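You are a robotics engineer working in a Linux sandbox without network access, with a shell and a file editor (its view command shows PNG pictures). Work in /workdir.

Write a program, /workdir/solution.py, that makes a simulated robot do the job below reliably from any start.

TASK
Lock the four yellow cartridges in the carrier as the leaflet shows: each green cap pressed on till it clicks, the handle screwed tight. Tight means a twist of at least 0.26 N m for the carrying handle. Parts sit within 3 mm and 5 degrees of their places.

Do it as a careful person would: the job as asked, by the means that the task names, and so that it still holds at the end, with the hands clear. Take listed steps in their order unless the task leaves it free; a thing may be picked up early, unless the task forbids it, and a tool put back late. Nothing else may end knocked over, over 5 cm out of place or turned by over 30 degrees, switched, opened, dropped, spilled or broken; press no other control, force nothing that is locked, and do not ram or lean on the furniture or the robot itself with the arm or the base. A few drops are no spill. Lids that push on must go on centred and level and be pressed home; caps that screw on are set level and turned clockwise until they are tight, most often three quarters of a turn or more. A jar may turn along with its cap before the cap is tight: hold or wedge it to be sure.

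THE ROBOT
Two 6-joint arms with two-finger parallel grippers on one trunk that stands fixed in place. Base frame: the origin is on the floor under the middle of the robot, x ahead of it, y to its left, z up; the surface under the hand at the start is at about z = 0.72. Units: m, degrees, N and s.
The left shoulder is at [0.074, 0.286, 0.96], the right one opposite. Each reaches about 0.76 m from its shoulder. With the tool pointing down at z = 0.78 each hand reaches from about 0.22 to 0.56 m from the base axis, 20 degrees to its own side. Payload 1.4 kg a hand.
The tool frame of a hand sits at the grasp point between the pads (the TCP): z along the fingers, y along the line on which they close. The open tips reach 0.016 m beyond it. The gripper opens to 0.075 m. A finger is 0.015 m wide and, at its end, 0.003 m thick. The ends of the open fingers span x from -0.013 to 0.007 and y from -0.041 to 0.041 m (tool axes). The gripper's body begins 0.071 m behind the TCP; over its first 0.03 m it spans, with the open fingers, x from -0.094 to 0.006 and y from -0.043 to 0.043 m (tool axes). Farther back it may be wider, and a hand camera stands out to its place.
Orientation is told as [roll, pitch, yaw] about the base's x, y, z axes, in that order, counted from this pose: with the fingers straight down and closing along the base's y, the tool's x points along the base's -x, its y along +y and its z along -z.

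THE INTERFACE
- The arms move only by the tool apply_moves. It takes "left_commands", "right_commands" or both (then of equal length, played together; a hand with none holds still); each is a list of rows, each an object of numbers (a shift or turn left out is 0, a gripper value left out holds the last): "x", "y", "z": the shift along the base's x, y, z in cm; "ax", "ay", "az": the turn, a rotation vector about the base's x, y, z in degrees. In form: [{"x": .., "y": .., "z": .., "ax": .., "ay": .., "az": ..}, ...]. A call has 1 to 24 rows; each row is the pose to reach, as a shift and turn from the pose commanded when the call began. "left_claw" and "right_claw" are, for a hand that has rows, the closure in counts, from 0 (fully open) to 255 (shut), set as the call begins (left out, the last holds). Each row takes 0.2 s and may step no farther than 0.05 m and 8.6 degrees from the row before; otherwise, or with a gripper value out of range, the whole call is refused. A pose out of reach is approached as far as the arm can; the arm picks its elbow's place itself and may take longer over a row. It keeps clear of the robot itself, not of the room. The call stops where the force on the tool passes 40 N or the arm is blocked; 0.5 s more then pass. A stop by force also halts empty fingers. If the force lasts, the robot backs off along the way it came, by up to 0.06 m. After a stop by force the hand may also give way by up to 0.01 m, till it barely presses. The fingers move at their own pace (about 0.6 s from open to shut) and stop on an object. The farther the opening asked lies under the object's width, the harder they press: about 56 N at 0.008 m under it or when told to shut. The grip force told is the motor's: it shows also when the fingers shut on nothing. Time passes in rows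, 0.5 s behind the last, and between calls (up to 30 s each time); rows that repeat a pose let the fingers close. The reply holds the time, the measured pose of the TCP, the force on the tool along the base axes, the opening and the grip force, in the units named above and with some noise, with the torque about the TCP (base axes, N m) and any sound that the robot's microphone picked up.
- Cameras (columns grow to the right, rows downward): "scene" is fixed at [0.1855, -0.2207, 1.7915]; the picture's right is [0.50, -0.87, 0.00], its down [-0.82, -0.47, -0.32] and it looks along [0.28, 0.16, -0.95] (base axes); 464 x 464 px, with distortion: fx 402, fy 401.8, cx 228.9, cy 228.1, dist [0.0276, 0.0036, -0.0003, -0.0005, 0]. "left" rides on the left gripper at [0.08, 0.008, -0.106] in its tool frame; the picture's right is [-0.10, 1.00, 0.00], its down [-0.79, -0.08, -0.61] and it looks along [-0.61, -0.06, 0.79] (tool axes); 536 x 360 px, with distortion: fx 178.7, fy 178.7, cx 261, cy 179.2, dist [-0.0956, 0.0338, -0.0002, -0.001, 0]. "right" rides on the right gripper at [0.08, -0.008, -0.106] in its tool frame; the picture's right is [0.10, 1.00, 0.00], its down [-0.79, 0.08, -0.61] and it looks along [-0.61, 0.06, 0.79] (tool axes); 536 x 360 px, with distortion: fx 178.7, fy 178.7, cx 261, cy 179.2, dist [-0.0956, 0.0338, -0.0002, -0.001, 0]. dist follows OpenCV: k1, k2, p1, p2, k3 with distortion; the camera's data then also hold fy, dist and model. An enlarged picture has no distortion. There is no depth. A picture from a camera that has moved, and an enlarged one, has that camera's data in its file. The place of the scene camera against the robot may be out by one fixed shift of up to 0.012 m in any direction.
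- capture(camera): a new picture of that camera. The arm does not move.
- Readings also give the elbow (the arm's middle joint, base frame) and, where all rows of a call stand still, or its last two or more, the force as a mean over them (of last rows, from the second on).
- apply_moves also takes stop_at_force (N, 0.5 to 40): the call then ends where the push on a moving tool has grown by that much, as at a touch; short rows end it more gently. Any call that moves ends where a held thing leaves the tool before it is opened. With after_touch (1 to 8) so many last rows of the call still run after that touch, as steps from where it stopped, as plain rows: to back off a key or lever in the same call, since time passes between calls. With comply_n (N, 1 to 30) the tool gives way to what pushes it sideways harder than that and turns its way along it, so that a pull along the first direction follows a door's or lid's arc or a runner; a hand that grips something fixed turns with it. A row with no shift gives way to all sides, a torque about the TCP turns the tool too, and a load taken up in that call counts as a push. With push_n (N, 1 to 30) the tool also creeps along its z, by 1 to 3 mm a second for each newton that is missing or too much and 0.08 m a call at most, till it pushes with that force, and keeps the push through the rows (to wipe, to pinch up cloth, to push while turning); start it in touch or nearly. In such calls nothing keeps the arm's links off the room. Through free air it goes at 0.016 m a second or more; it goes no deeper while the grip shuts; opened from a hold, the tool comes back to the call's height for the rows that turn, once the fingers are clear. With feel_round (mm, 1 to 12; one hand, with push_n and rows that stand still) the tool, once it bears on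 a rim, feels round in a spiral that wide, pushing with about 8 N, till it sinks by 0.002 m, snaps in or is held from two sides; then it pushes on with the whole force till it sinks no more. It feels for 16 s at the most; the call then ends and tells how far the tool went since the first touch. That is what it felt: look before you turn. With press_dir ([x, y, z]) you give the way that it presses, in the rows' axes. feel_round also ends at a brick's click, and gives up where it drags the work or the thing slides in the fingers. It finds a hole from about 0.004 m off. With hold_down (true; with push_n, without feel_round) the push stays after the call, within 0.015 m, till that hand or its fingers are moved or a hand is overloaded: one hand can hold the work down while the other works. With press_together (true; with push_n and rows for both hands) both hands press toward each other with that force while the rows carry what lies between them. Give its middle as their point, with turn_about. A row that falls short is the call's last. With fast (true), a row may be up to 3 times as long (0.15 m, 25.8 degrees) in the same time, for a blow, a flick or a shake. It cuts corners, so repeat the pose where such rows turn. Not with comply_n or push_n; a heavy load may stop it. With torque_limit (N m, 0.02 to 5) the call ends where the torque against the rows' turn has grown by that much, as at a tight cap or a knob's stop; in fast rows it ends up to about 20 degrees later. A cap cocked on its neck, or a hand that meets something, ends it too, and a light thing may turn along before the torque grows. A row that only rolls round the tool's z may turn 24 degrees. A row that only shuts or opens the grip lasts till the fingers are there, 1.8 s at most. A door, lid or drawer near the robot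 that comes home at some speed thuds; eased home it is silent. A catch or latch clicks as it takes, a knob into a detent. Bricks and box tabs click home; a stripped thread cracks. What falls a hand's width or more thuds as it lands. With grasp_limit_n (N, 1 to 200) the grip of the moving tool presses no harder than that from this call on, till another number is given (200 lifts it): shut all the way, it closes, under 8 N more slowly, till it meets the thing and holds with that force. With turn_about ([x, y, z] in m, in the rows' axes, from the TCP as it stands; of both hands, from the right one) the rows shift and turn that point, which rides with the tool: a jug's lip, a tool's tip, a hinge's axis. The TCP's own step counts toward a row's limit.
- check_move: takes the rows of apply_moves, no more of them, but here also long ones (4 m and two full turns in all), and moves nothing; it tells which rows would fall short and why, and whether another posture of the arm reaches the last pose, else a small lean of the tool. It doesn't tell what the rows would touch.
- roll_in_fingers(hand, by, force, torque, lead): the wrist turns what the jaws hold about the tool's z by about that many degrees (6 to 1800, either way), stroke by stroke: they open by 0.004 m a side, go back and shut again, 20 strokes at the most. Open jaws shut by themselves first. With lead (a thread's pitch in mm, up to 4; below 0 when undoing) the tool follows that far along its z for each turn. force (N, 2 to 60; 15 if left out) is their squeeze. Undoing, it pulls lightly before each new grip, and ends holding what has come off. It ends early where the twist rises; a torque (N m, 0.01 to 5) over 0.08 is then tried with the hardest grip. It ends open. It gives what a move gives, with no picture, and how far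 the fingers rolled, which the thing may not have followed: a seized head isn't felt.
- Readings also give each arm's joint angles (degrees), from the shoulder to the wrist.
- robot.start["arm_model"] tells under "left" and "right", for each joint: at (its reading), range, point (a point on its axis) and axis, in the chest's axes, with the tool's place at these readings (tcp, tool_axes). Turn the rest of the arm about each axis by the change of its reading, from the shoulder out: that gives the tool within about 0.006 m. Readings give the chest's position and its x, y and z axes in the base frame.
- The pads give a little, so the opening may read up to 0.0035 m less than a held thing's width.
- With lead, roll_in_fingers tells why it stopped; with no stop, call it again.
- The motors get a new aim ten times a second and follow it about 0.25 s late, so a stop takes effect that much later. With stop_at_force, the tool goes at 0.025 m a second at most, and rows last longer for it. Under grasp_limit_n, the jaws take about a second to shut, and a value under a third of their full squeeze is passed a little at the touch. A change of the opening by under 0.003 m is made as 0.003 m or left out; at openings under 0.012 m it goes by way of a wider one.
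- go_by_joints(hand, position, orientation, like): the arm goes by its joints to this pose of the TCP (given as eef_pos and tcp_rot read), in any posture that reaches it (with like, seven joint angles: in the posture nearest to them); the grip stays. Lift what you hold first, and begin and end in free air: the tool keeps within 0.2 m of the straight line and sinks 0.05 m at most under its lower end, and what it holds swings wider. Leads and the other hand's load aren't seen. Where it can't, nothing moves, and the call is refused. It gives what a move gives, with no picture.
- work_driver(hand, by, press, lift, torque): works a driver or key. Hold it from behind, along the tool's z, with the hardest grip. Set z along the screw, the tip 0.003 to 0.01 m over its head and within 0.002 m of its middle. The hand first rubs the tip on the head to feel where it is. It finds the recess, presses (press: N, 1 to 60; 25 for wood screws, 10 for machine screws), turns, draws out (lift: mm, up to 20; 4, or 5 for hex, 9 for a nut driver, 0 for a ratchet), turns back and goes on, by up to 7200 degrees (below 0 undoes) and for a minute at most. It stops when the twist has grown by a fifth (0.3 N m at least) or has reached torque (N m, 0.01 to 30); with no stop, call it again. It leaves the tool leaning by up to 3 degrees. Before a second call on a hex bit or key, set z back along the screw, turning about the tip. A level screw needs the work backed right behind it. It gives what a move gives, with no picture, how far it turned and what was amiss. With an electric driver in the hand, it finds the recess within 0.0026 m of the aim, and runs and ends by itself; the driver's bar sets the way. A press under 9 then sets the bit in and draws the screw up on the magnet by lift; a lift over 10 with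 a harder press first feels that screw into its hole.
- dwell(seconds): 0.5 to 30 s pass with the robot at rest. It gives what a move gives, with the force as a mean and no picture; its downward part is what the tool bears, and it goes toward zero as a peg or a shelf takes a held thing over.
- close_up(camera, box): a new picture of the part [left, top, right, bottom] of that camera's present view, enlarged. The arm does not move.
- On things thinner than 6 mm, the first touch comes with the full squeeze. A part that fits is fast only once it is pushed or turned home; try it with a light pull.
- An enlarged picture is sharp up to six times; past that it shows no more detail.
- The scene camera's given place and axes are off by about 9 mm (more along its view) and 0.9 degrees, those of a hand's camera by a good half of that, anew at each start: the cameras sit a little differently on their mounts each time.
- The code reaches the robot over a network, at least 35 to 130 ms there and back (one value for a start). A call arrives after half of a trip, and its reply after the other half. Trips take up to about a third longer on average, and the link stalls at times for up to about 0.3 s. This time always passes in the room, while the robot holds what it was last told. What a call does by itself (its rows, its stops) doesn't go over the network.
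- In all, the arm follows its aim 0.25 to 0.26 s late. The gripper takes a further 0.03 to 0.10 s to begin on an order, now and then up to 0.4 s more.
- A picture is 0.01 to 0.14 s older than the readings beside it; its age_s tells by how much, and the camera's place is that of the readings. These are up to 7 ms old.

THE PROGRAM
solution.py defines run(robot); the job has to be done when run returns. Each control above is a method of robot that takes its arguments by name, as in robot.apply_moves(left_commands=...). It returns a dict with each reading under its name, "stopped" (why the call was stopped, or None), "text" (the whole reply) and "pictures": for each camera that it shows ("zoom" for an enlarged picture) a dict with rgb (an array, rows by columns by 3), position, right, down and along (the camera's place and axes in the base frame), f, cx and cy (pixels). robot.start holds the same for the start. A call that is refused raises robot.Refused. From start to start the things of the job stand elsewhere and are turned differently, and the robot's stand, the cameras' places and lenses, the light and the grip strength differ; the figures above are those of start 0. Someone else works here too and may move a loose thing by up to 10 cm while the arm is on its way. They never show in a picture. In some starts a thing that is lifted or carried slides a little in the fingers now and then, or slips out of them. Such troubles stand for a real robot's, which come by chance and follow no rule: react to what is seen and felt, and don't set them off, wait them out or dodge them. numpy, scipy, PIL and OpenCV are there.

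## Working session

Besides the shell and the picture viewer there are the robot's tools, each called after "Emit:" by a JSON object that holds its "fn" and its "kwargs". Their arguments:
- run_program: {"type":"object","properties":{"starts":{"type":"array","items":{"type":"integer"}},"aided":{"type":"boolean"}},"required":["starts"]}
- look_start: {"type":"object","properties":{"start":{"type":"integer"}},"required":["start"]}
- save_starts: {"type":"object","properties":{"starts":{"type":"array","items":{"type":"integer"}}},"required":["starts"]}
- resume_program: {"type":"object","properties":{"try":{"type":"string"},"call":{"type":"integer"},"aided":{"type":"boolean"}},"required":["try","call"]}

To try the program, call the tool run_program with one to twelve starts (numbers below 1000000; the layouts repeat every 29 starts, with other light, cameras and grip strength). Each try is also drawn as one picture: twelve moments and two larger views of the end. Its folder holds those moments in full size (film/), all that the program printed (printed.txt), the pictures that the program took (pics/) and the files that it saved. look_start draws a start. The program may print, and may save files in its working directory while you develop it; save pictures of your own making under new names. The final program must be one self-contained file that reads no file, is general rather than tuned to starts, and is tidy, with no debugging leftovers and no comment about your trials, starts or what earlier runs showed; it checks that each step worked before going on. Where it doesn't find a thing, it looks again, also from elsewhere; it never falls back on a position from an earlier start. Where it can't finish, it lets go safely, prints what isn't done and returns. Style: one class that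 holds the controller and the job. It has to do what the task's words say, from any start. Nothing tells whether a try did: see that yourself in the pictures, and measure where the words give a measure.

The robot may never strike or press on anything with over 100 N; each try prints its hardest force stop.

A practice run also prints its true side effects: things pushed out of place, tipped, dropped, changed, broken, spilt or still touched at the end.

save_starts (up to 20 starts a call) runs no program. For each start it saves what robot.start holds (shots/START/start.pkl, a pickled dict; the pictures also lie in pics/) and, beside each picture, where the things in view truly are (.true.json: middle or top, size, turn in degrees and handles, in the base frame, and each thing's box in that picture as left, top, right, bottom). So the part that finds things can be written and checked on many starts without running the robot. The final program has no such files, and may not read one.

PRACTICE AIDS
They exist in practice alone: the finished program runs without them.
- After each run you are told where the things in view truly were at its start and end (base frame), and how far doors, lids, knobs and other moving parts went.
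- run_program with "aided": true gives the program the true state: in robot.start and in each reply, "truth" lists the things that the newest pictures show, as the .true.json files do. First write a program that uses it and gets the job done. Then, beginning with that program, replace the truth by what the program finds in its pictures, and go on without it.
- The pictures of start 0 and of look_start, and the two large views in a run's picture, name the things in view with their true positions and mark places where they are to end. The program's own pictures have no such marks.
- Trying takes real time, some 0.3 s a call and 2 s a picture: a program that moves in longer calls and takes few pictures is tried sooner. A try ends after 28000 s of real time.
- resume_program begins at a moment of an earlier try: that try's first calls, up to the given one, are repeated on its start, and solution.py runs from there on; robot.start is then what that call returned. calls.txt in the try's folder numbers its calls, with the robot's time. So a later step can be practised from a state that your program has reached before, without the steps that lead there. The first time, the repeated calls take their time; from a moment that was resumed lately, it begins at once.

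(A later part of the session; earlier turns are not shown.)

```bash
cd /workdir/my; ls; wc -l src/*; cat src/10_head* src/20_parts*
```

```text
__pycache__
a.png
b.png
ba.py
build.py
c.png
cams.py
cams5.pkl
cams8.pkl
colours.pkl
dev.py
dim.json
dim2.json
dims.py
dry.py
e1.py
e2.py
e3.py
e4.py
e5.py
e6.py
err.py
err2.py
job.py
kin0.py
lg.py
lib.py
mo.py
mont.py
ortho.py
p1.py
p10.py
p11.py
p12.py
p2.py
p3.py
p4.py
p5.py
p6.py
p7.py
p8.py
p9.py
pick_survey.py
relook.py
run_all.py
run_hook.py
sfm.py
sl.sh
sm.sh
src
src_v1
src_v2
src_v3
src_v4
src_v5
src_v6
src_v7
sub.py
t_all_looks.py
t_bias.py
t_bias2.py
t_block.py
t_body.py
t_body2.py
t_c15.py
t_cap.py
t_col.py
t_col2.py
t_cov.py
t_crop.py
t_ends.py
t_find.py
t_h.py
t_h2.py
t_han.py
t_hard.py
t_hard2.py
t_hollow.py
t_hover.py
t_hres.py
t_leaf.py
t_mc.py
t_order.py
t_plan.py
t_plat.py
t_plat2.py
t_plat3.py
t_r2.py
t_r3.py
t_raw.py
t_res.py
t_route.py
t_short.py
t_stiff.py
t_stroke.py
t_w2.py
t_w3.py
t_w4.py
t_w5.py
t_w6.py
t_why.py
t_why2.py
t_wire.py
vis.py
x_body.py
x_yoke.py
   192 src/10_head.py
   159 src/20_parts.py
   245 src/30_vision.py
   228 src/40_core.py
   171 src/50_find.py
   211 src/60_move.py
   402 src/70_hands.py
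   344 src/80_job.py
  1952 total
"""Lock four gas cartridges in their carrier: cartridges, yoke plate, stem caps, carrying handle.

The hand cameras match the outlines of the parts. One Kalman filter takes these matches and
keeps both the poses of the parts and the errors of the arms, so that all moves are planned in
true poses. Lengths are in metres and angles in radians; tables of dimensions are in millimetres.
"""
import re
from functools import lru_cache
from itertools import islice, product
from types import SimpleNamespace as Record

import cv2
import numpy as np
from numpy.linalg import inv, norm
from scipy.spatial import ConvexHull
from scipy.spatial.distance import cdist
from scipy.spatial.transform import Rotation

MM = 1e-3
DEG = np.pi / 180
X, Y, Z = range(3)
EYE = np.eye(4)
UP = np.array([0.0, 0.0, 1.0])


# ---------------------------------------------------------------- poses

def frame(place, axes=np.eye(3)):
    """Pose matrix; this and the other pose helpers also take stacks."""
    place = np.asarray(place, float)
    pose = np.zeros(np.broadcast_shapes(place.shape[:-1], axes.shape[:-2]) + (4, 4))
    pose[..., :3, :3], pose[..., :3, 3], pose[..., 3, 3] = axes, place, 1
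    return pose


def shift(x=0.0, y=0.0, z=0.0):
    return frame(np.stack(np.broadcast_arrays(x, y, z), -1))


def turn(axis, angle):
    pose = np.zeros(np.shape(angle) + (4, 4)) + EYE
    a, b = (axis + 1) % 3, (axis + 2) % 3
    pose[..., a, a] = pose[..., b, b] = np.cos(angle)
    pose[..., b, a], pose[..., a, b] = np.sin(angle), -np.sin(angle)
    return pose


def twist(step):
    """Pose for a step given as rotation vector and shift."""
    return frame(step[..., 3:], Rotation.from_rotvec(step[..., :3]).as_matrix())


def untwist(pose):
    return np.concatenate([Rotation.from_matrix(pose[..., :3, :3]).as_rotvec(), pose[..., :3, 3]], -1)


def adjoint(pose):
    """Matrix that rewrites a small step of this frame as a step of its parent frame."""
    axes = pose[:3, :3]
    return np.block([[axes, 0 * axes], [np.cross(pose[:3, 3], axes.T).T, axes]])


def apply(pose, points):
    return points @ np.swapaxes(pose[..., :3, :3], -1, -2) + pose[..., None, :3, 3]


def between(start, end, shares):
    """Poses on the straight way from start to end."""
    return start @ twist(np.multiply.outer(shares, untwist(inv(start) @ end)))


def lean(pose):
    """Angle between the z axis of a pose and the vertical."""
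    return np.arccos(np.clip(pose[..., 2, 2], -1, 1))


def lies(pose):
    return abs(pose[2, 2]) < 0.7


def heading(pose):
    return np.arctan2(pose[..., 1, 0], pose[..., 0, 0])


def pointing(yaw, tilt):
    """Tool axes with the fingers tilted from straight down toward the heading yaw."""
    return turn(Z, yaw) @ turn(Y, np.pi - tilt)


def bearing(tool):
    """The heading toward which the fingers are tilted."""
    return np.arctan2(-tool[0, 1], tool[1, 1])


def ramp(value, low, high):
    return np.clip((value - low) / (high - low), 0, 1)


# ---------------------------------------------------------------- the arms

SIDES = {"left": 1, "right": -1}
JOINTS = [((0, 0, 0), Z), ((0.02, 0, 0), Y), ((0, 0, 0.264), Y),
          ((0.245, 0, 0.06), Y), ((0.074, 0, 0), Z), ((0, 0, 0), X)]
FLANGE = shift(0.1663, 0, -0.044) @ turn(Y, 90 * DEG)
JOINT_LOW = np.array([-110, -70, -54, -84, -82, -113]) * DEG
JOINT_HIGH = np.array([110, 112, 80, 84, 82, 113]) * DEG
JOINT_RESERVE = 3.5 * DEG  # the joints can go this far beyond the ranges above
JOINT_LEVERS = np.array([0.45, 0.45, 0.4, 0.25, 0.2, 0.12])
LINK_MASSES = [(1, (0, 0, 0.13), 1.47), (2, (0.12, 0, 0.054), 0.98), (3, (0.05, 0, 0), 0.47),
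               (4, (0, 0, 0), 0.4), (6, (-0.044, 0, -0.09), 0.6)]
JOINT_STIFFNESS = np.array([80, 80, 80, 10, 10, 10])
MOST_LAG = 1.2 * DEG  # what friction can hold a joint back by; more means that the hand is touching something
BARRED = r"row (\d+): the arm would meet[^;]*; short by ([\d.]+) m"  # how a reply tells that a call ended early
FULL_OPENING = 75 * MM
PARKED = np.array([0, -20, 10, 75, 0, 0]) * DEG
OUTLOOKS = np.array([[-35, 15, -5, 70, 30, 30], [-55, 0, 20, 60, 40, 105], [-5, 20, -15, 75, 15, 90],
                     [-35, 20, -10, 60, -45, 10], [-25, 35, -30, 75, -40, -100]]) * DEG  # for the left arm

# What is unknown about an arm: joint offsets, joint softness (per N m), the seats of the
# shoulder and of the camera, and a small wander of the tool that fades as the arm moves.
OFFSETS, SOFTNESS, SHOULDER, MOUNT, WANDER = (slice(i, i + 6) for i in range(0, 30, 6))
ERROR_MEAN = np.r_[np.zeros(6), np.array([0, 0.04, 0.07, 0.25, 0.7, 0.7]) * DEG, np.zeros(18)]
ERROR_SPREAD = np.r_[np.array([0.3, 1, 1, 2.5, 2.5, 2.5, 0.01, 0.03, 0.04, 0.2, 0.4, 0.4]) * DEG,
                     np.repeat([0.3 * DEG, 7 * MM, 0.45 * DEG, 4 * MM, 0.15 * DEG, 0.6 * MM], 3)]


def link_poses(joints):
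    """Poses of the six links and the tool in the shoulder's frame."""
    pose, poses = EYE, []
    for i, (offset, axis) in enumerate(JOINTS):
        pose = pose @ frame(offset) @ turn(axis, joints[..., i])
        poses.append(pose)
    return np.stack(poses + [pose @ FLANGE], -3)


def joints_for(tool):
    """Joint angles that put the tool at a pose in the shoulder's frame; a straight elbow if too far."""
    wrist = tool @ inv(FLANGE)
    swing = np.arctan2(wrist[..., 1, 3], wrist[..., 0, 3])
    wrist = turn(Z, -swing) @ wrist
    pitch = np.arctan2(-wrist[..., 2, 0], wrist[..., 0, 0])
    out = wrist[..., 0, 3] - 0.02 - 0.074 * np.cos(pitch)
    up = wrist[..., 2, 3] + 0.074 * np.sin(pitch)
    upper, fore, span = 0.264, np.hypot(0.245, 0.06), np.hypot(out, up)
    rise = np.arctan2(out, up) - np.arccos(np.clip((upper ** 2 + span ** 2 - fore ** 2) / (2 * upper * span), -1, 1))
    dip = np.arctan2(upper * np.cos(rise) - up, out - upper * np.sin(rise)) + np.arctan2(0.06, 0.245)
    return np.stack([swing, rise, dip - rise, pitch - dip, np.arcsin(np.clip(wrist[..., 1, 0], -1, 1)),
                     np.arctan2(-wrist[..., 1, 2], wrist[..., 1, 1])], -1)


def joint_room(joints):
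    """Angle by which the joints keep within their ranges."""
    return np.minimum(joints - JOINT_LOW, JOINT_HIGH - joints).min(-1)


def weight_torques(joints, masses):
    """Torques on the joints from masses, each given as link, place on the link and mass."""
    links = link_poses(joints)
    axes = np.stack([links[..., i, :3, axis] for i, (_, axis) in enumerate(JOINTS)], -2)
    torques = 0
    for link, place, mass in masses:
        lever = apply(links[..., link, :, :], np.array([place])) - links[..., :6, :3, 3]
        moment = lever[..., 0] * axes[..., 1] - lever[..., 1] * axes[..., 0]
        torques = torques + 9.81 * mass * moment * (np.arange(6) <= link)
    return torques


@lru_cache(maxsize=64)
def arm_lumps(side, opening):
    """The convex lumps of an arm, from the shoulder out: each a link and balls (x, y, z, radius) that cover it."""
    finger = []
    for z in (14.5, 10, 5, 0, -6, -13, -21, -30, -40, -52):
        radius = np.interp(z, [-55, -15, 16], [11, 3, 1.5])
        back = np.interp(z - radius, [-60, -40, 16], [-94, -50, -6])
        across = np.linspace(back + radius, 6 - radius, 2 if z > 2 else 3 if z > -25 else 4)
        finger += [(x, opening / MM / 2 + radius, z, radius) for x in across]
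    lumps = [(1, [(0, 0, z, 45) for z in (135, 178, 221, 264)]),
             (2, [(x, 0, 60, 38) for x in (20, 75, 130, 185, 245)]),
             (3, [(35, 0, 30, 38), (74, 0, 60, 36), (74, 0, 15, 36)]),
             (6, [(89, 8 * side, -118, 21)] + [(x, 4 * side, -120, 9) for x in (0, 20, 40, 60)]),
             (6, [(-44, 0, z, 31) for z in (-100, -130, -160)]),
             (6, [(x, y, -75, 13) for x in (-84, -64, -44, -24, -4) for y in (-30, -10, 10, 30)]),
             (6, finger), (6, np.multiply(finger, [1, -1, 1, 1]))]
    return [(link, np.array(balls, float) * MM) for link, balls in lumps]


def wrap(balls, pose=EYE):
    """Convex hull of balls: its corners and its planes."""
    ways = np.array(list(product((-1, 1), repeat=3))) * 0.75
    hull = ConvexHull(apply(pose, (balls[:, None, :3] + (balls[:, None, 3:] + MM) * ways).reshape(-1, 3)))
    return hull.points[hull.vertices], hull.equations


# ---------------------------------------------------------------- the parts

OTHER, BLUE, GREEN, YELLOW, BLACK, STEEL = range(6)
TABLE_TOP, BOARD_TOP = 0.72, 0.735
BOARD_MIDDLE, BOARD_HALF = np.array([-0.02, 0]), np.array([0.165, 0.44])  # seen from the carrier
POCKETS = np.array([[40, -40], [40, 40], [-40, -40], [-40, 40]]) * MM


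def lathe(profile, paint, at=EYE, smooth=()):
    """Solid of revolution from (radius, height) corners; the smooth corners show no edge."""
    profile = np.array(profile, float) * MM
    return Record(profile=profile, paint=np.broadcast_to(paint, len(profile) - 1), at=at, smooth=smooth)


def plate(half, corner, thickness, hole=0):
    """Square plate with round corners and perhaps a hole over each pocket."""
    return Record(profile=None, half=half * MM, corner=corner * MM, top=thickness * MM, hole=hole * MM, at=EYE)


def block(half_x, half_y, low, high, corner=0, at=EYE):
    """Obstacle: a box whose upright edges are rounded."""
    return Record(half=np.array([half_x, half_y, (high - low) / 2]) * MM, corner=corner * MM,
                  at=at @ shift(z=(low + high) / 2 * MM))


def drum(radius, low, high, at=EYE):
    return block(radius, radius, low, high, radius, at)


def block_distance(box, points):
    """Signed distance from a block of points given in its own frame."""
    over = np.abs(points) - box.half
    x, y, z = over[..., 0] + box.corner, over[..., 1] + box.corner, over[..., 2]
    side = np.hypot(np.maximum(x, 0), np.maximum(y, 0)) + np.minimum(np.maximum(x, y), 0) - box.corner
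    return np.hypot(np.maximum(side, 0), np.maximum(z, 0)) + np.minimum(np.maximum(side, z), 0)


def block_skin(box):
    """Points spread over the surface of a block."""
    grid = np.array(list(product(*(np.linspace(-1, 1, max(2, int(2 * half / 0.02) + 2)) for half in box.half))))
    points = grid[np.abs(grid).max(1) == 1] * box.half
    core = np.clip(points[:, :2], box.corner - box.half[:2], box.half[:2] - box.corner)
    out = points[:, :2] - core
    points[:, :2] = core + out * np.minimum(1, box.corner / (norm(out, axis=1, keepdims=True) + 1e-9))
    return apply(box.at, points)


def part(name, colour, middle, mass, solids, blocks, rests):
    """A kind of part; rests are its stable poses over a point of a flat top, the usual one first."""
    return Record(name=name, colour=colour, middle=np.array([0, 0, middle * MM]), mass=mass, solids=solids,
                  blocks=blocks, rests=rests, skin=np.vstack([block_skin(box) for box in blocks]))


def lying(height, tilt, middle):
    return shift(z=height * MM) @ turn(X, tilt * DEG) @ shift(z=-middle * MM)


BAR = shift(z=40.5 * MM) @ turn(Y, 90 * DEG)
CARRIER = part(
    "carrier", BLUE, 20, 0.5,
    [plate(82.3, 30, 7.4), lathe([(9, 7.4), (9, 180), (3.8, 180), (3.8, 216), (0, 216)], STEEL)]
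    + [lathe([(38.6, 7.4), (38.6, 28.8), (35.5, 28.8), (33.9, 26.3), (33.9, 7.4)], BLUE, shift(*at), smooth=(2,))
       for at in POCKETS],
    [block(81, 81, 0, 30, 35), drum(9, 0, 180), drum(4.5, 180, 216)], [EYE])
CARTRIDGE = part(
    "cartridge", YELLOW, 81, 0.39,
    [lathe([(0, 0), (33, 0), (33, 3), (32.55, 3), (32.55, 158.6), (33.2, 158.6), (33.2, 163), (29, 165), (24, 173),
            (16, 178), (19.5, 180), (16.5, 182), (5.5, 182), (5.5, 184), (2, 184), (2, 191), (0, 191)],
           [STEEL] * 3 + [YELLOW] + [STEEL] * 12)],
    [drum(33, 0, 166), drum(21, 166, 182), drum(4, 182, 191)], [EYE, lying(33, 90, 85)])
VALVE = np.vstack([(turn(Z, np.arange(24) * 15 * DEG)[:, :3, 0] * radius + height * UP) * MM
                   for radius, height in ((22, 174.5), (19, 181), (15, 182), (11, 182), (7, 182), (3, 184))])
YOKE = part(
    "yoke plate", BLUE, 6, 0.12,
    [plate(75, 14, 4, 24.4), lathe([(14.9, 4), (14.9, 26), (4.5, 26), (4.5, 0)], BLUE)],
    [block(75, 75, 0, 4, 13), drum(15, 4, 26)], [shift(z=10 * MM)])
CAP = part(
    "cap", GREEN, 8.4, 0.005,
    [lathe([(0, 0), (12.5, 0), (12.5, 1), (11.1, 16.75), (0, 16.75)], GREEN, smooth=(2,))],
    [drum(12.4, 0, 17)], [EYE, lying(17, 180, 0), lying(11.8, 95, 8)])
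MOUTH = turn(Z, np.arange(24) * 15 * DEG)[:, :3, 0] * np.r_[3:8, 9:13:0.5][:, None, None] * MM  # inside, then the rim
HANDLE = part(
    "handle", BLACK, 25, 0.04,
    [lathe([(0, 0), (15.75, 0), (15.75, 14.4), (10.85, 14.4), (10.85, 36), (0, 36)], BLACK),
     lathe([(0, -28.85), (7.2, -28.85), (8.8, -27.2), (8.8, 27.2), (7.2, 28.85), (0, 28.85)], BLACK, BAR)],
    [drum(16, 0, 14), drum(11, 14, 40), drum(8.5, -29, 29, BAR)], [lying(12.6, 103, 25), EYE])


ASIDES = np.array([radius * turn(Z, angle * DEG)[:2, 0] for radius, angles in
                   ((0, [0]), (1, [180, 60, 300, 120, 240, 0]), (1.8, [150, 210, 90, 270, 30, 330])) for angle in angles])
YAWS = turn(Z, np.arange(36) * 10 * DEG)


def grasp_at(height, tilt, slide):
    """Pose of a tool that closes along a part's x axis, at a height, with that spot a slide beyond the TCP."""
    return shift(z=height * MM) @ turn(Z, 90 * DEG) @ pointing(0, tilt * DEG) @ shift(z=-slide * MM)


def opening_for(width):
    return min(width + 22 * MM, FULL_OPENING)


def holds(kind, approach, period, choices):
    """Give a part its grasps, each a width, a height, a tilt, a slide and a cost. It looks alike every period of YAWS."""
    kind.approach, kind.period = approach * MM, period
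    kind.yaws = np.arange(len(YAWS)) % (period if kind is HANDLE else 1) == 0
    kept = []
    for width, *place, cost in choices:
        grasp = grasp_at(*place)
        balls = np.vstack([balls for _, balls in arm_lumps(1, opening_for(width * MM))[3:]])
        balls[:, 1] -= np.where(balls[:, 2] > -0.06, np.sign(balls[:, 1]), 0) * (opening_for(width * MM) - width * MM) / 2
        gaps = np.min([block_distance(box, apply(inv(box.at) @ grasp, balls[:, :3])) for box in kind.blocks], 0)
        if (gaps - balls[:, 3] > np.where(balls[:, 2] > -0.06, -1, 7) * MM).all():
            kept.append((grasp, width * MM, cost))
    kind.grasps, kind.widths, kind.costs = map(np.array, zip(*kept))


holds(CARTRIDGE, 85, 1, [(65, height, tilt, 0, abs(height - 142) / 60 + min(abs(tilt - 25) / 70, 1) ** 2)
                         for height in (148, 138, 120, 100, 85, 65, 45, 30) for tilt in range(-150, 151, 10)
                         if height > 110 and -50 <= tilt <= 100 or 70 < height < 110 or height < 70 and tilt > 110])
holds(YOKE, 55, 9, [(30, 17, tilt, slide, (tilt / 60) ** 2 + slide / 20) for slide in (5, 8) for tilt in range(-20, 51, 5)])
holds(CAP, 55, 1, [(23, 13, tilt, 11, (tilt / 40) ** 2) for tilt in range(-70, 71, 5)]
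      + [(23, 9, tilt, 12, 2) for tilt in range(-175, 181, 5) if abs(tilt) > 35]
      + [(23, 3, tilt, 12, 3) for tilt in np.arange(-142.5, -129, 1.5)])
holds(HANDLE, 60, 18, [(width, height, tilt, slide, (tilt / 90) ** 2 + slide / 10)
                       for width, height, slide in ((58, 40.5, 7), (58, 40.5, 12), (58, 40.5, 14), (32, 7, 10))
                       for tilt in range(-170, 171, 10)])



def seats(kind, places, height, hover, entry, entered, play, pecks, rounds, push=0, cant=0):
    """Give a part its seats on the carrier, and the heights over them: to hover, of first touch and once it is in.

    It goes in within some play, and is tried in rounds of pecks, with a look between them. It may need a push (N).
    With a cant (degrees) it is put in leaning outward, so that its rim finds the hole.
    """
    kind.seats = [shift(*place, height * MM) for place in places]
    kind.hover, kind.entry, kind.entered, kind.play = np.array([hover, entry, entered, play]) * MM
    kind.pecks, kind.rounds, kind.push, kind.cant = pecks, rounds, push, cant * DEG


seats(CARTRIDGE, POCKETS, 7.4, 40, 26, 18.5, 1.2, 1, 5, push=20, cant=5)
seats(YOKE, [(0, 0)], 180, 48, 37, 28, 0.8, 12, 5)
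seats(CAP, POCKETS, 189, 24, 11, 6, 0.8, 2, 6, push=30)
seats(HANDLE, [(0, 0)], 211, 17, 5, 2.5, 0.8, 10, 6)
SPOTS = np.array(list(product(np.linspace(-6, 6, 49), repeat=2))) * MM
NUDGES = np.array([[-1.5, 0], [2, 0], [-4, 0], [0, 2.5], [0, -2.5]]) * MM  # outward and sideways
LIFT = shift(z=0.03)
SURROUNDINGS = [block(1000, 1000, -100, -15), block(*BOARD_HALF / MM, -15, 0),  # table and board
                block(8, 87, 0, 12, at=shift(-0.019, -0.335)), block(8, 87, 0, 12, at=shift(0.119, -0.335)),  # rails
                block(600, 50, 0, 2000, at=shift(y=-0.545)),  # wall
                block(100, 270, -20, 290, at=shift(0.185, -0.22) @ turn(Y, 20 * DEG) @ shift(0.1))]  # leaflet, amply
PLATFORM = np.zeros((0, 3)), np.array([[1, 0, 0, -0.165], [0, 0, 1, -0.86], [0, 0, -1, 0.83]])  # as a hull
LEAFLET = (CARTRIDGE, YOKE, CAP, HANDLE)
SMALL = (CAP, HANDLE)  # their outlines tell little unless they are seen from close by
MOST_SETBACKS = 14
THREAD_PITCH, THREAD_LENGTH = 1.25 * MM, 5 * MM
SNUG_TORQUE, TIGHT_TORQUE = 0.35, 0.6  # N m; well over the 0.26 asked for, as the joints' friction blurs them
```

```bash
cd /workdir/my; cat src/30_vision*
```

```text
# ---------------------------------------------------------------- pictures

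def likeness(rgb):
    """How much each white-balanced pixel looks like each paint, from 0 to 1."""
    red, green, blue = np.moveaxis(rgb, -1, 0)
    total = red + green + blue + 12
    warm, leafy = (red - blue) / total, (green - (red + blue) / 2) / total
    is_blue = ramp(-warm - leafy, 0.05, 0.2)
    is_green = ramp(leafy - 0.5 * warm, 0.04, 0.2)
    is_yellow = ramp(warm + 3 * leafy, 0.31, 0.5) * ramp(warm, 0.1, 0.25)
    is_washed_out = ramp(leafy - 0.15 * warm, 0.01, 0.03) * ramp(warm, 0.07, 0.14) * ramp(total, 480, 560)
    is_grey = ramp(np.abs(warm) + np.abs(leafy), 0.125, 0.065)
    is_black = np.maximum(is_grey * ramp(total, 350, 250), ramp(total, 85, 55))
    return np.stack([0 * total, is_blue, is_green, np.maximum(is_yellow, is_washed_out), is_black, is_grey], -1)


def project(view, points):
    """Pixels of points given in the camera's frame; far outside the picture if the lens can't see them."""
    depth = np.maximum(points[..., 2], 1e-4)
    x, y = points[..., 0] / depth, points[..., 1] / depth
    r2 = np.minimum(x * x + y * y, 9)
    k1, k2, p1, p2, k3 = view.distortion
    gain = 1 + r2 * (k1 + r2 * (k2 + r2 * k3))
    x, y = x * gain + 2 * p1 * x * y + p2 * (r2 + 2 * x * x), y * gain + p1 * (r2 + 2 * y * y) + 2 * p2 * x * y
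    return np.clip(np.stack([x, y], -1) * view.focal + view.centre, -9000, 9000)


def sample(image, pixels, border=cv2.BORDER_REPLICATE):
    return cv2.remap(image, pixels.astype(np.float32), None, cv2.INTER_LINEAR, borderMode=border)


def ray_hits(solid, eye, rays):
    """Multiple of each ray at which it first meets a solid (all in the solid's frame), and the paint there."""
    with np.errstate(all="ignore"):
        if solid.profile is None:
            depth = (np.array([0, solid.top]) - eye[2]) / rays[:, 2:]
            spot = np.abs(eye[:2] + depth[..., None] * rays[:, None, :2])
            inside = norm(np.maximum(spot - solid.half + solid.corner, 0), axis=2) < solid.corner
            inside &= (norm(spot - POCKETS[1], axis=2) >= solid.hole) & (depth > 0)
            return np.where(inside, depth, np.inf).min(1), np.full(len(rays), BLUE)
        (r0, z0), (r1, z1) = solid.profile[:-1].T, solid.profile[1:].T
        flat = z0 == z1
        slope = np.where(flat, 0, (r1 - r0) / (z1 - z0))
        rise, radius = rays[:, 2:], r0 + slope * (eye[2] - z0)
        square, mixed = (rays[:, :2] ** 2).sum(1, keepdims=True), rays[:, :2] @ eye[:2, None]
        a, b = square - (slope * rise) ** 2, mixed - radius * slope * rise
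        root = np.sqrt(b * b - a * (eye[:2] @ eye[:2] - radius ** 2))
        depth = np.full(a.shape, np.inf)
        for hit in ((-b - root) / a, (-b + root) / a):
            z = eye[2] + hit * rise
            depth = np.where(((z - z0) * (z - z1) <= 0) & (hit > 0) & (hit < depth), hit, depth)
        hit = (z0 - eye[2]) / rise
        r = np.sqrt(eye[:2] @ eye[:2] + 2 * hit * mixed + hit * hit * square)
        depth = np.where(flat, np.where(((r - r0) * (r - r1) <= 0) & (hit > 0), hit, np.inf), depth)
        return depth.min(1), solid.paint[depth.argmin(1)]


def cast(scene, rays):
    """First hits of rays from the origin in a scene of (pose, part) pairs: depths and paints."""
    depth, paint = np.full(len(rays), np.inf), np.full(len(rays), OTHER)
    ways = rays / norm(rays, axis=1, keepdims=True)
    for pose, kind in scene:
        middle = apply(pose, kind.skin.mean(0))[0]
        size = norm(kind.skin - kind.skin.mean(0), axis=1).max() + 5 * MM
        near = np.flatnonzero(middle @ middle - (ways @ middle) ** 2 < size ** 2)
        for solid in kind.solids if len(near) else ():
            back = inv(pose @ solid.at)
            hit, colour = ray_hits(solid, back[:3, 3], rays[near] @ back[:3, :3].T)
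            paint[near] = np.where(hit < depth[near], colour, paint[near])
            depth[near] = np.minimum(hit, depth[near])
    return depth, paint


def ring(radius, step):
    count = int(np.clip(2 * np.pi * radius / step, 16, 120))
    return turn(Z, (np.arange(count) + 0.5) * 2 * np.pi / count)[:, :3, 0]


def edge_rows(points, along, outward, paint):
    return np.column_stack([*np.broadcast_arrays(points, along, outward), np.broadcast_to(paint, len(points))])


def plate_edges(solid, eye, step):
    """Edges of a plate as seen from eye, in rows of point, direction, outward direction and paint."""
    straight = solid.half - solid.corner
    round_ = ring(solid.corner, step)
    points, normals = [round_ * solid.corner + np.sign(round_) * straight], [round_]
    line = np.linspace(-straight, straight, int(2 * straight / step) + 2)[:, None]
    for out in turn(Z, np.arange(4) * 90 * DEG)[:, :3, 0]:
        points.append(out * solid.half + line * np.cross(UP, out))
        normals.append(out + 0 * line)
    for pocket in POCKETS if solid.hole else ():
        points.append(ring(solid.hole, step) * solid.hole + [*pocket, 0])
        normals.append(-ring(solid.hole, step))
    points, normals = np.vstack(points), np.vstack(normals)
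    upper = (((eye - points) * normals).sum(1) > 0) != (eye[2] > solid.top)
    points[:, 2] = upper * solid.top
    return edge_rows(points, np.cross(UP, normals), normals + np.outer(2 * upper - 1, UP), BLUE)


def lathe_edges(solid, eye, step):
    """Edges of a solid of revolution as seen from eye, in the same rows."""
    corners, paint, rows = solid.profile, solid.paint, []
    slopes = np.diff(corners, axis=0) / norm(np.diff(corners, axis=0), axis=1, keepdims=True)
    normals = slopes[:, ::-1] * [1, -1]

    def swept(out, pair):
        return out * pair[..., :1] + UP * pair[..., 1:]

    for i in range(1, len(slopes)):
        out = ring(corners[i, 0], step)
        points, along = swept(out, corners[i]), np.cross(UP, out)
        before, after = swept(out, normals[i - 1]), swept(out, normals[i])
        see_before, see_after = (((eye - points) * normal).sum(1) > 0 for normal in (before, after))
        convex = normals[i - 1] @ slopes[i] < 0
        if convex:
            rim = edge_rows(points, along, before + after, np.where(see_before, paint[i - 1], paint[i]))
            rows.append(rim[see_before != see_after])
        if paint[i - 1] != paint[i]:
            k, way, seen = (i, -1, see_after) if paint[i - 1] == STEEL else (i - 1, 1, see_before)
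            border = edge_rows(points, along, way * swept(out, slopes[k]), paint[k])
            rows.append(border[see_before & see_after if convex else seen])
        elif convex and i not in solid.smooth and paint[i] != STEEL:
            rows.append(edge_rows(points, along, before, paint[i])[see_before & see_after])
    for i in np.flatnonzero(normals[:, 0] > 0.2):
        cosine = normals[i] @ (corners[i] - [0, eye[2]]) / (normals[i, 0] * norm(eye[:2]) + 1e-12)
        count = round(norm(corners[i + 1] - corners[i]) / step)
        line = corners[i] + np.outer(np.arange(count) + 0.5, corners[i + 1] - corners[i]) / max(count, 1)
        for way in (1, -1) if abs(cosine) < 1 else ():
            out = turn(Z, np.arctan2(eye[1], eye[0]) + way * np.arccos(cosine))[:3, 0]
            rows.append(edge_rows(swept(out, line), swept(out, slopes[i]), swept(out, normals[i]), paint[i]))
    return np.vstack(rows)


def visible_edges(view, pose, kind, scene, hulls):
    """Points on the edges that a part should show, with their pixels and outward normals.

    The part's pose, the scene and the hulls of the robot are given in the camera's frame.
    """
    step = 6 * max(norm(apply(pose, kind.middle)), 0.08) / view.focal[0]
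    rows = []
    for solid in kind.solids:
        edges = (plate_edges if solid.profile is None else lathe_edges)(solid, inv(pose @ solid.at)[:3, 3], step)
        edges[:, :9] = (edges[:, :9].reshape(-1, 3) @ solid.at[:3, :3].T).reshape(-1, 9)
        edges[:, :3] += solid.at[:3, 3]
        rows.append(edges)
    rows = np.vstack(rows)
    pixels = project(view, apply(pose, rows[:, :3]))
    rows = rows[((pixels > 4) & (pixels < np.array(view.image.shape[1::-1]) - 5)).all(1)]
    points, paint = apply(pose, rows[:, :3]), rows[:, 9].astype(int)
    pixels, distance = project(view, points), norm(points, axis=1)
    along, outward = (project(view, points + 1e-4 * rows[:, i:i + 3] @ pose[:3, :3].T) - pixels for i in (3, 6))
    normals = along[:, ::-1] * [1, -1] / (norm(along, axis=1, keepdims=True) + 1e-12)
    normals *= np.where((normals * outward).sum(1, keepdims=True) < 0, -1, 1)
    aside = np.c_[normals, 0 * distance] * points[:, 2:] / view.focal[0] * 1.5
    depth, met = (found.reshape(2, -1) for found in cast(scene, np.vstack([points + aside, points - aside])))
    keep = depth[0] * distance > distance - 5 * MM - 2 * norm(aside, axis=1)
    keep &= (depth[1] * distance > distance - 60 * MM) & (met[1] == paint)
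    keep &= (met[0] != paint) | (paint == BLUE) | (paint == GREEN)
    length = np.minimum(1, 1.5 * norm(along, axis=1) * distance / (1e-4 * view.focal[0]))
    keep &= np.diff(np.cumsum(length) // 1, prepend=0) > 0  # thin out edges that run away from the camera
    for _, planes in hulls:
        toward = (points + aside) @ planes[:, :3].T + 1e-12
        crossing = -planes[:, 3] / toward
        enter, leave = np.where(toward < 0, crossing, 0).max(1), np.where(toward > 0, crossing, np.inf).min(1)
        keep &= (enter > leave) | ((enter > 1) & (paint < BLACK))
    return Record(points=rows[keep, :3], pixels=pixels[keep], normals=normals[keep], paint=paint[keep],
                  inner=(met[0] == paint)[keep])


def seek_edges(view, edges, reach):
    """For each edge point, the offset along its normal of the best edge in the picture, and its strength."""
    steps = np.arange(-int(reach) - 4, int(reach) + 5)
    line = edges.pixels[:, None] + steps[:, None] * edges.normals[:, None]
    along = edges.normals[:, None, ::-1] * [1, -1]
    colours = sum(sample(view.image, line + aside * along) for aside in (-1.5, 0, 1.5)) / 3
    change = norm(colours[:, 4:-2] - colours[:, 2:-4], axis=2)
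    contrast = change / (colours[:, 3:-3].mean(2) + 20)
    like = np.take_along_axis(likeness(colours), edges.paint[:, None, None], 2)[..., 0]
    fits = np.where(edges.inner[:, None], like[:, :-6] * like[:, 6:], np.clip(like[:, :-6] - like[:, 6:], 0, 1))
    light = colours.sum(2) + 12
    dusky = ramp(np.ptp(colours, axis=2) / light, 0.2, 0.12) * ramp(light, 300, 200) * (edges.paint == BLACK)[:, None]
    fits = np.maximum(fits, dusky[:, :-6] * ramp(light[:, 6:] / light[:, :-6], 1.2, 1.7))
    glossy = ramp((colours[..., 0] - colours[..., 2]) / light, 0.03, 0.08) * (edges.paint == YELLOW)[:, None]
    fits = np.maximum(fits, 0.6 * glossy[:, :-6] * ramp(light[:, :-6] / light[:, 6:], 1.1, 1.4))
    fits = np.maximum(fits, 0.5 * ramp(contrast, 0.1, 0.3) * (edges.paint == STEEL)[:, None])  # it may mirror any colour
    peak = np.pad((change[:, 1:-1] >= change[:, 2:]) & (change[:, 1:-1] > change[:, :-2]), ((0, 0), (1, 1)))
    strength, steps = ramp(contrast, 0, 0.12) * fits * peak, steps[3:-3]
    score = strength * (0.3 + 0.7 * ramp(contrast, 0, 0.5)) * np.exp(-(steps / reach) ** 2)
    row, best = np.arange(len(score)), score.argmax(1).clip(1, len(steps) - 2)
    low, mid, high = (change[row, best + i] for i in (-1, 0, 1))
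    return steps[best] + np.clip(0.5 * (low - high) / (low - 2 * mid + high - 1e-6), -0.5, 0.5), strength[row, best]


def slide_edges(view, edges, colour, reach):
    """Shift in pixels that lays the whole outline best over a patch of its colour."""
    outer = ~edges.inner & (edges.paint == colour)
    pixels, normals = edges.pixels[outer], edges.normals[outer]
    if not len(pixels):
        return np.zeros(2)
    shifts = np.array(list(product(np.linspace(-reach, reach, 25), repeat=2)))
    like, band = np.ascontiguousarray(view.like[..., colour]), max(2, reach / 12)
    score = sum(way * sample(like, pixels - way * band * normals + shifts[:, None]).mean(1) for way in (1, -1))
    return shifts[(score - 0.05 * (shifts ** 2).sum(1) / reach ** 2).argmax()]


def edge_slopes(view, pose, edges):
    """Pixels by which the edge points move outward with a step of the part, and with its seeming swell."""
    points = apply(pose, edges.points)
    moved = project(view, points[:, None] + 1e-5 * pose[:3, :3].T) - project(view, points)[:, None]
    slope = (moved * edges.normals[:, None]).sum(2) / 1e-5
    swell = np.hypot(0.3, 0.2 * MM * norm(slope, axis=1)) * ~edges.inner
    return np.c_[np.cross(edges.points, slope), slope, swell]


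def edge_information(pose, slopes, offsets, weights):
    """What edge offsets tell of a part's pose, allowing for swell and for flaws of the model."""
    sight = inv(pose)[:3, 3]
    flaws = np.diag(np.repeat([0.15 * DEG, 0.2 * MM], 3) ** 2)
    flaws[3:, 3:] += np.outer(sight, sight) * 0.004 ** 2
    nuisance = np.c_[slopes[:, :6] @ np.linalg.cholesky(flaws), slopes[:, 6]]
    both = np.c_[nuisance, slopes[:, :6], offsets]
    gram = both.T @ (both * weights[:, None])
    gram = gram[7:, 7:] - gram[7:, :7] @ np.linalg.solve(gram[:7, :7] + np.eye(7), gram[:7, 7:])
    return gram[:6, :6], gram[:6, 6]


CELL = 3 * MM
TABLE_CELLS = np.stack(np.meshgrid(np.arange(0.13, 0.86, CELL), np.arange(-0.54, 0.62, CELL), indexing="ij"), -1)


def footprints(kind, rest):
    """Headings of a part at rest, each with a filter that answers to its patch on a map of the table."""
    reach = int(norm(apply(rest, kind.skin)[:, :2], axis=1).max() / CELL) + 6
    cells = np.stack(np.meshgrid(*[np.arange(-reach, reach + 1) * CELL] * 2, indexing="ij"), -1)
    rays = np.c_[cells.reshape(-1, 2), np.full(cells.size // 2, -9.0)]
    level = lean(rest) % np.pi < DEG
    span = 360 if not level else 1 if kind.solids[0].profile is not None else 90
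    for angle in (np.arange(0, span, 10) - 40) * DEG:
        paint = cast([(shift(z=-9.0) @ turn(Z, angle) @ rest, kind)], rays)[1].reshape(cells.shape[:2])
        inside = (paint != OTHER if level else paint == kind.colour).astype(np.uint8)
        around = cv2.dilate(inside, np.ones((9, 9))) - cv2.dilate(inside, np.ones((3, 3)))
        yield angle, (inside / inside.sum() - 0.7 * around / around.sum()).astype(np.float32)
```

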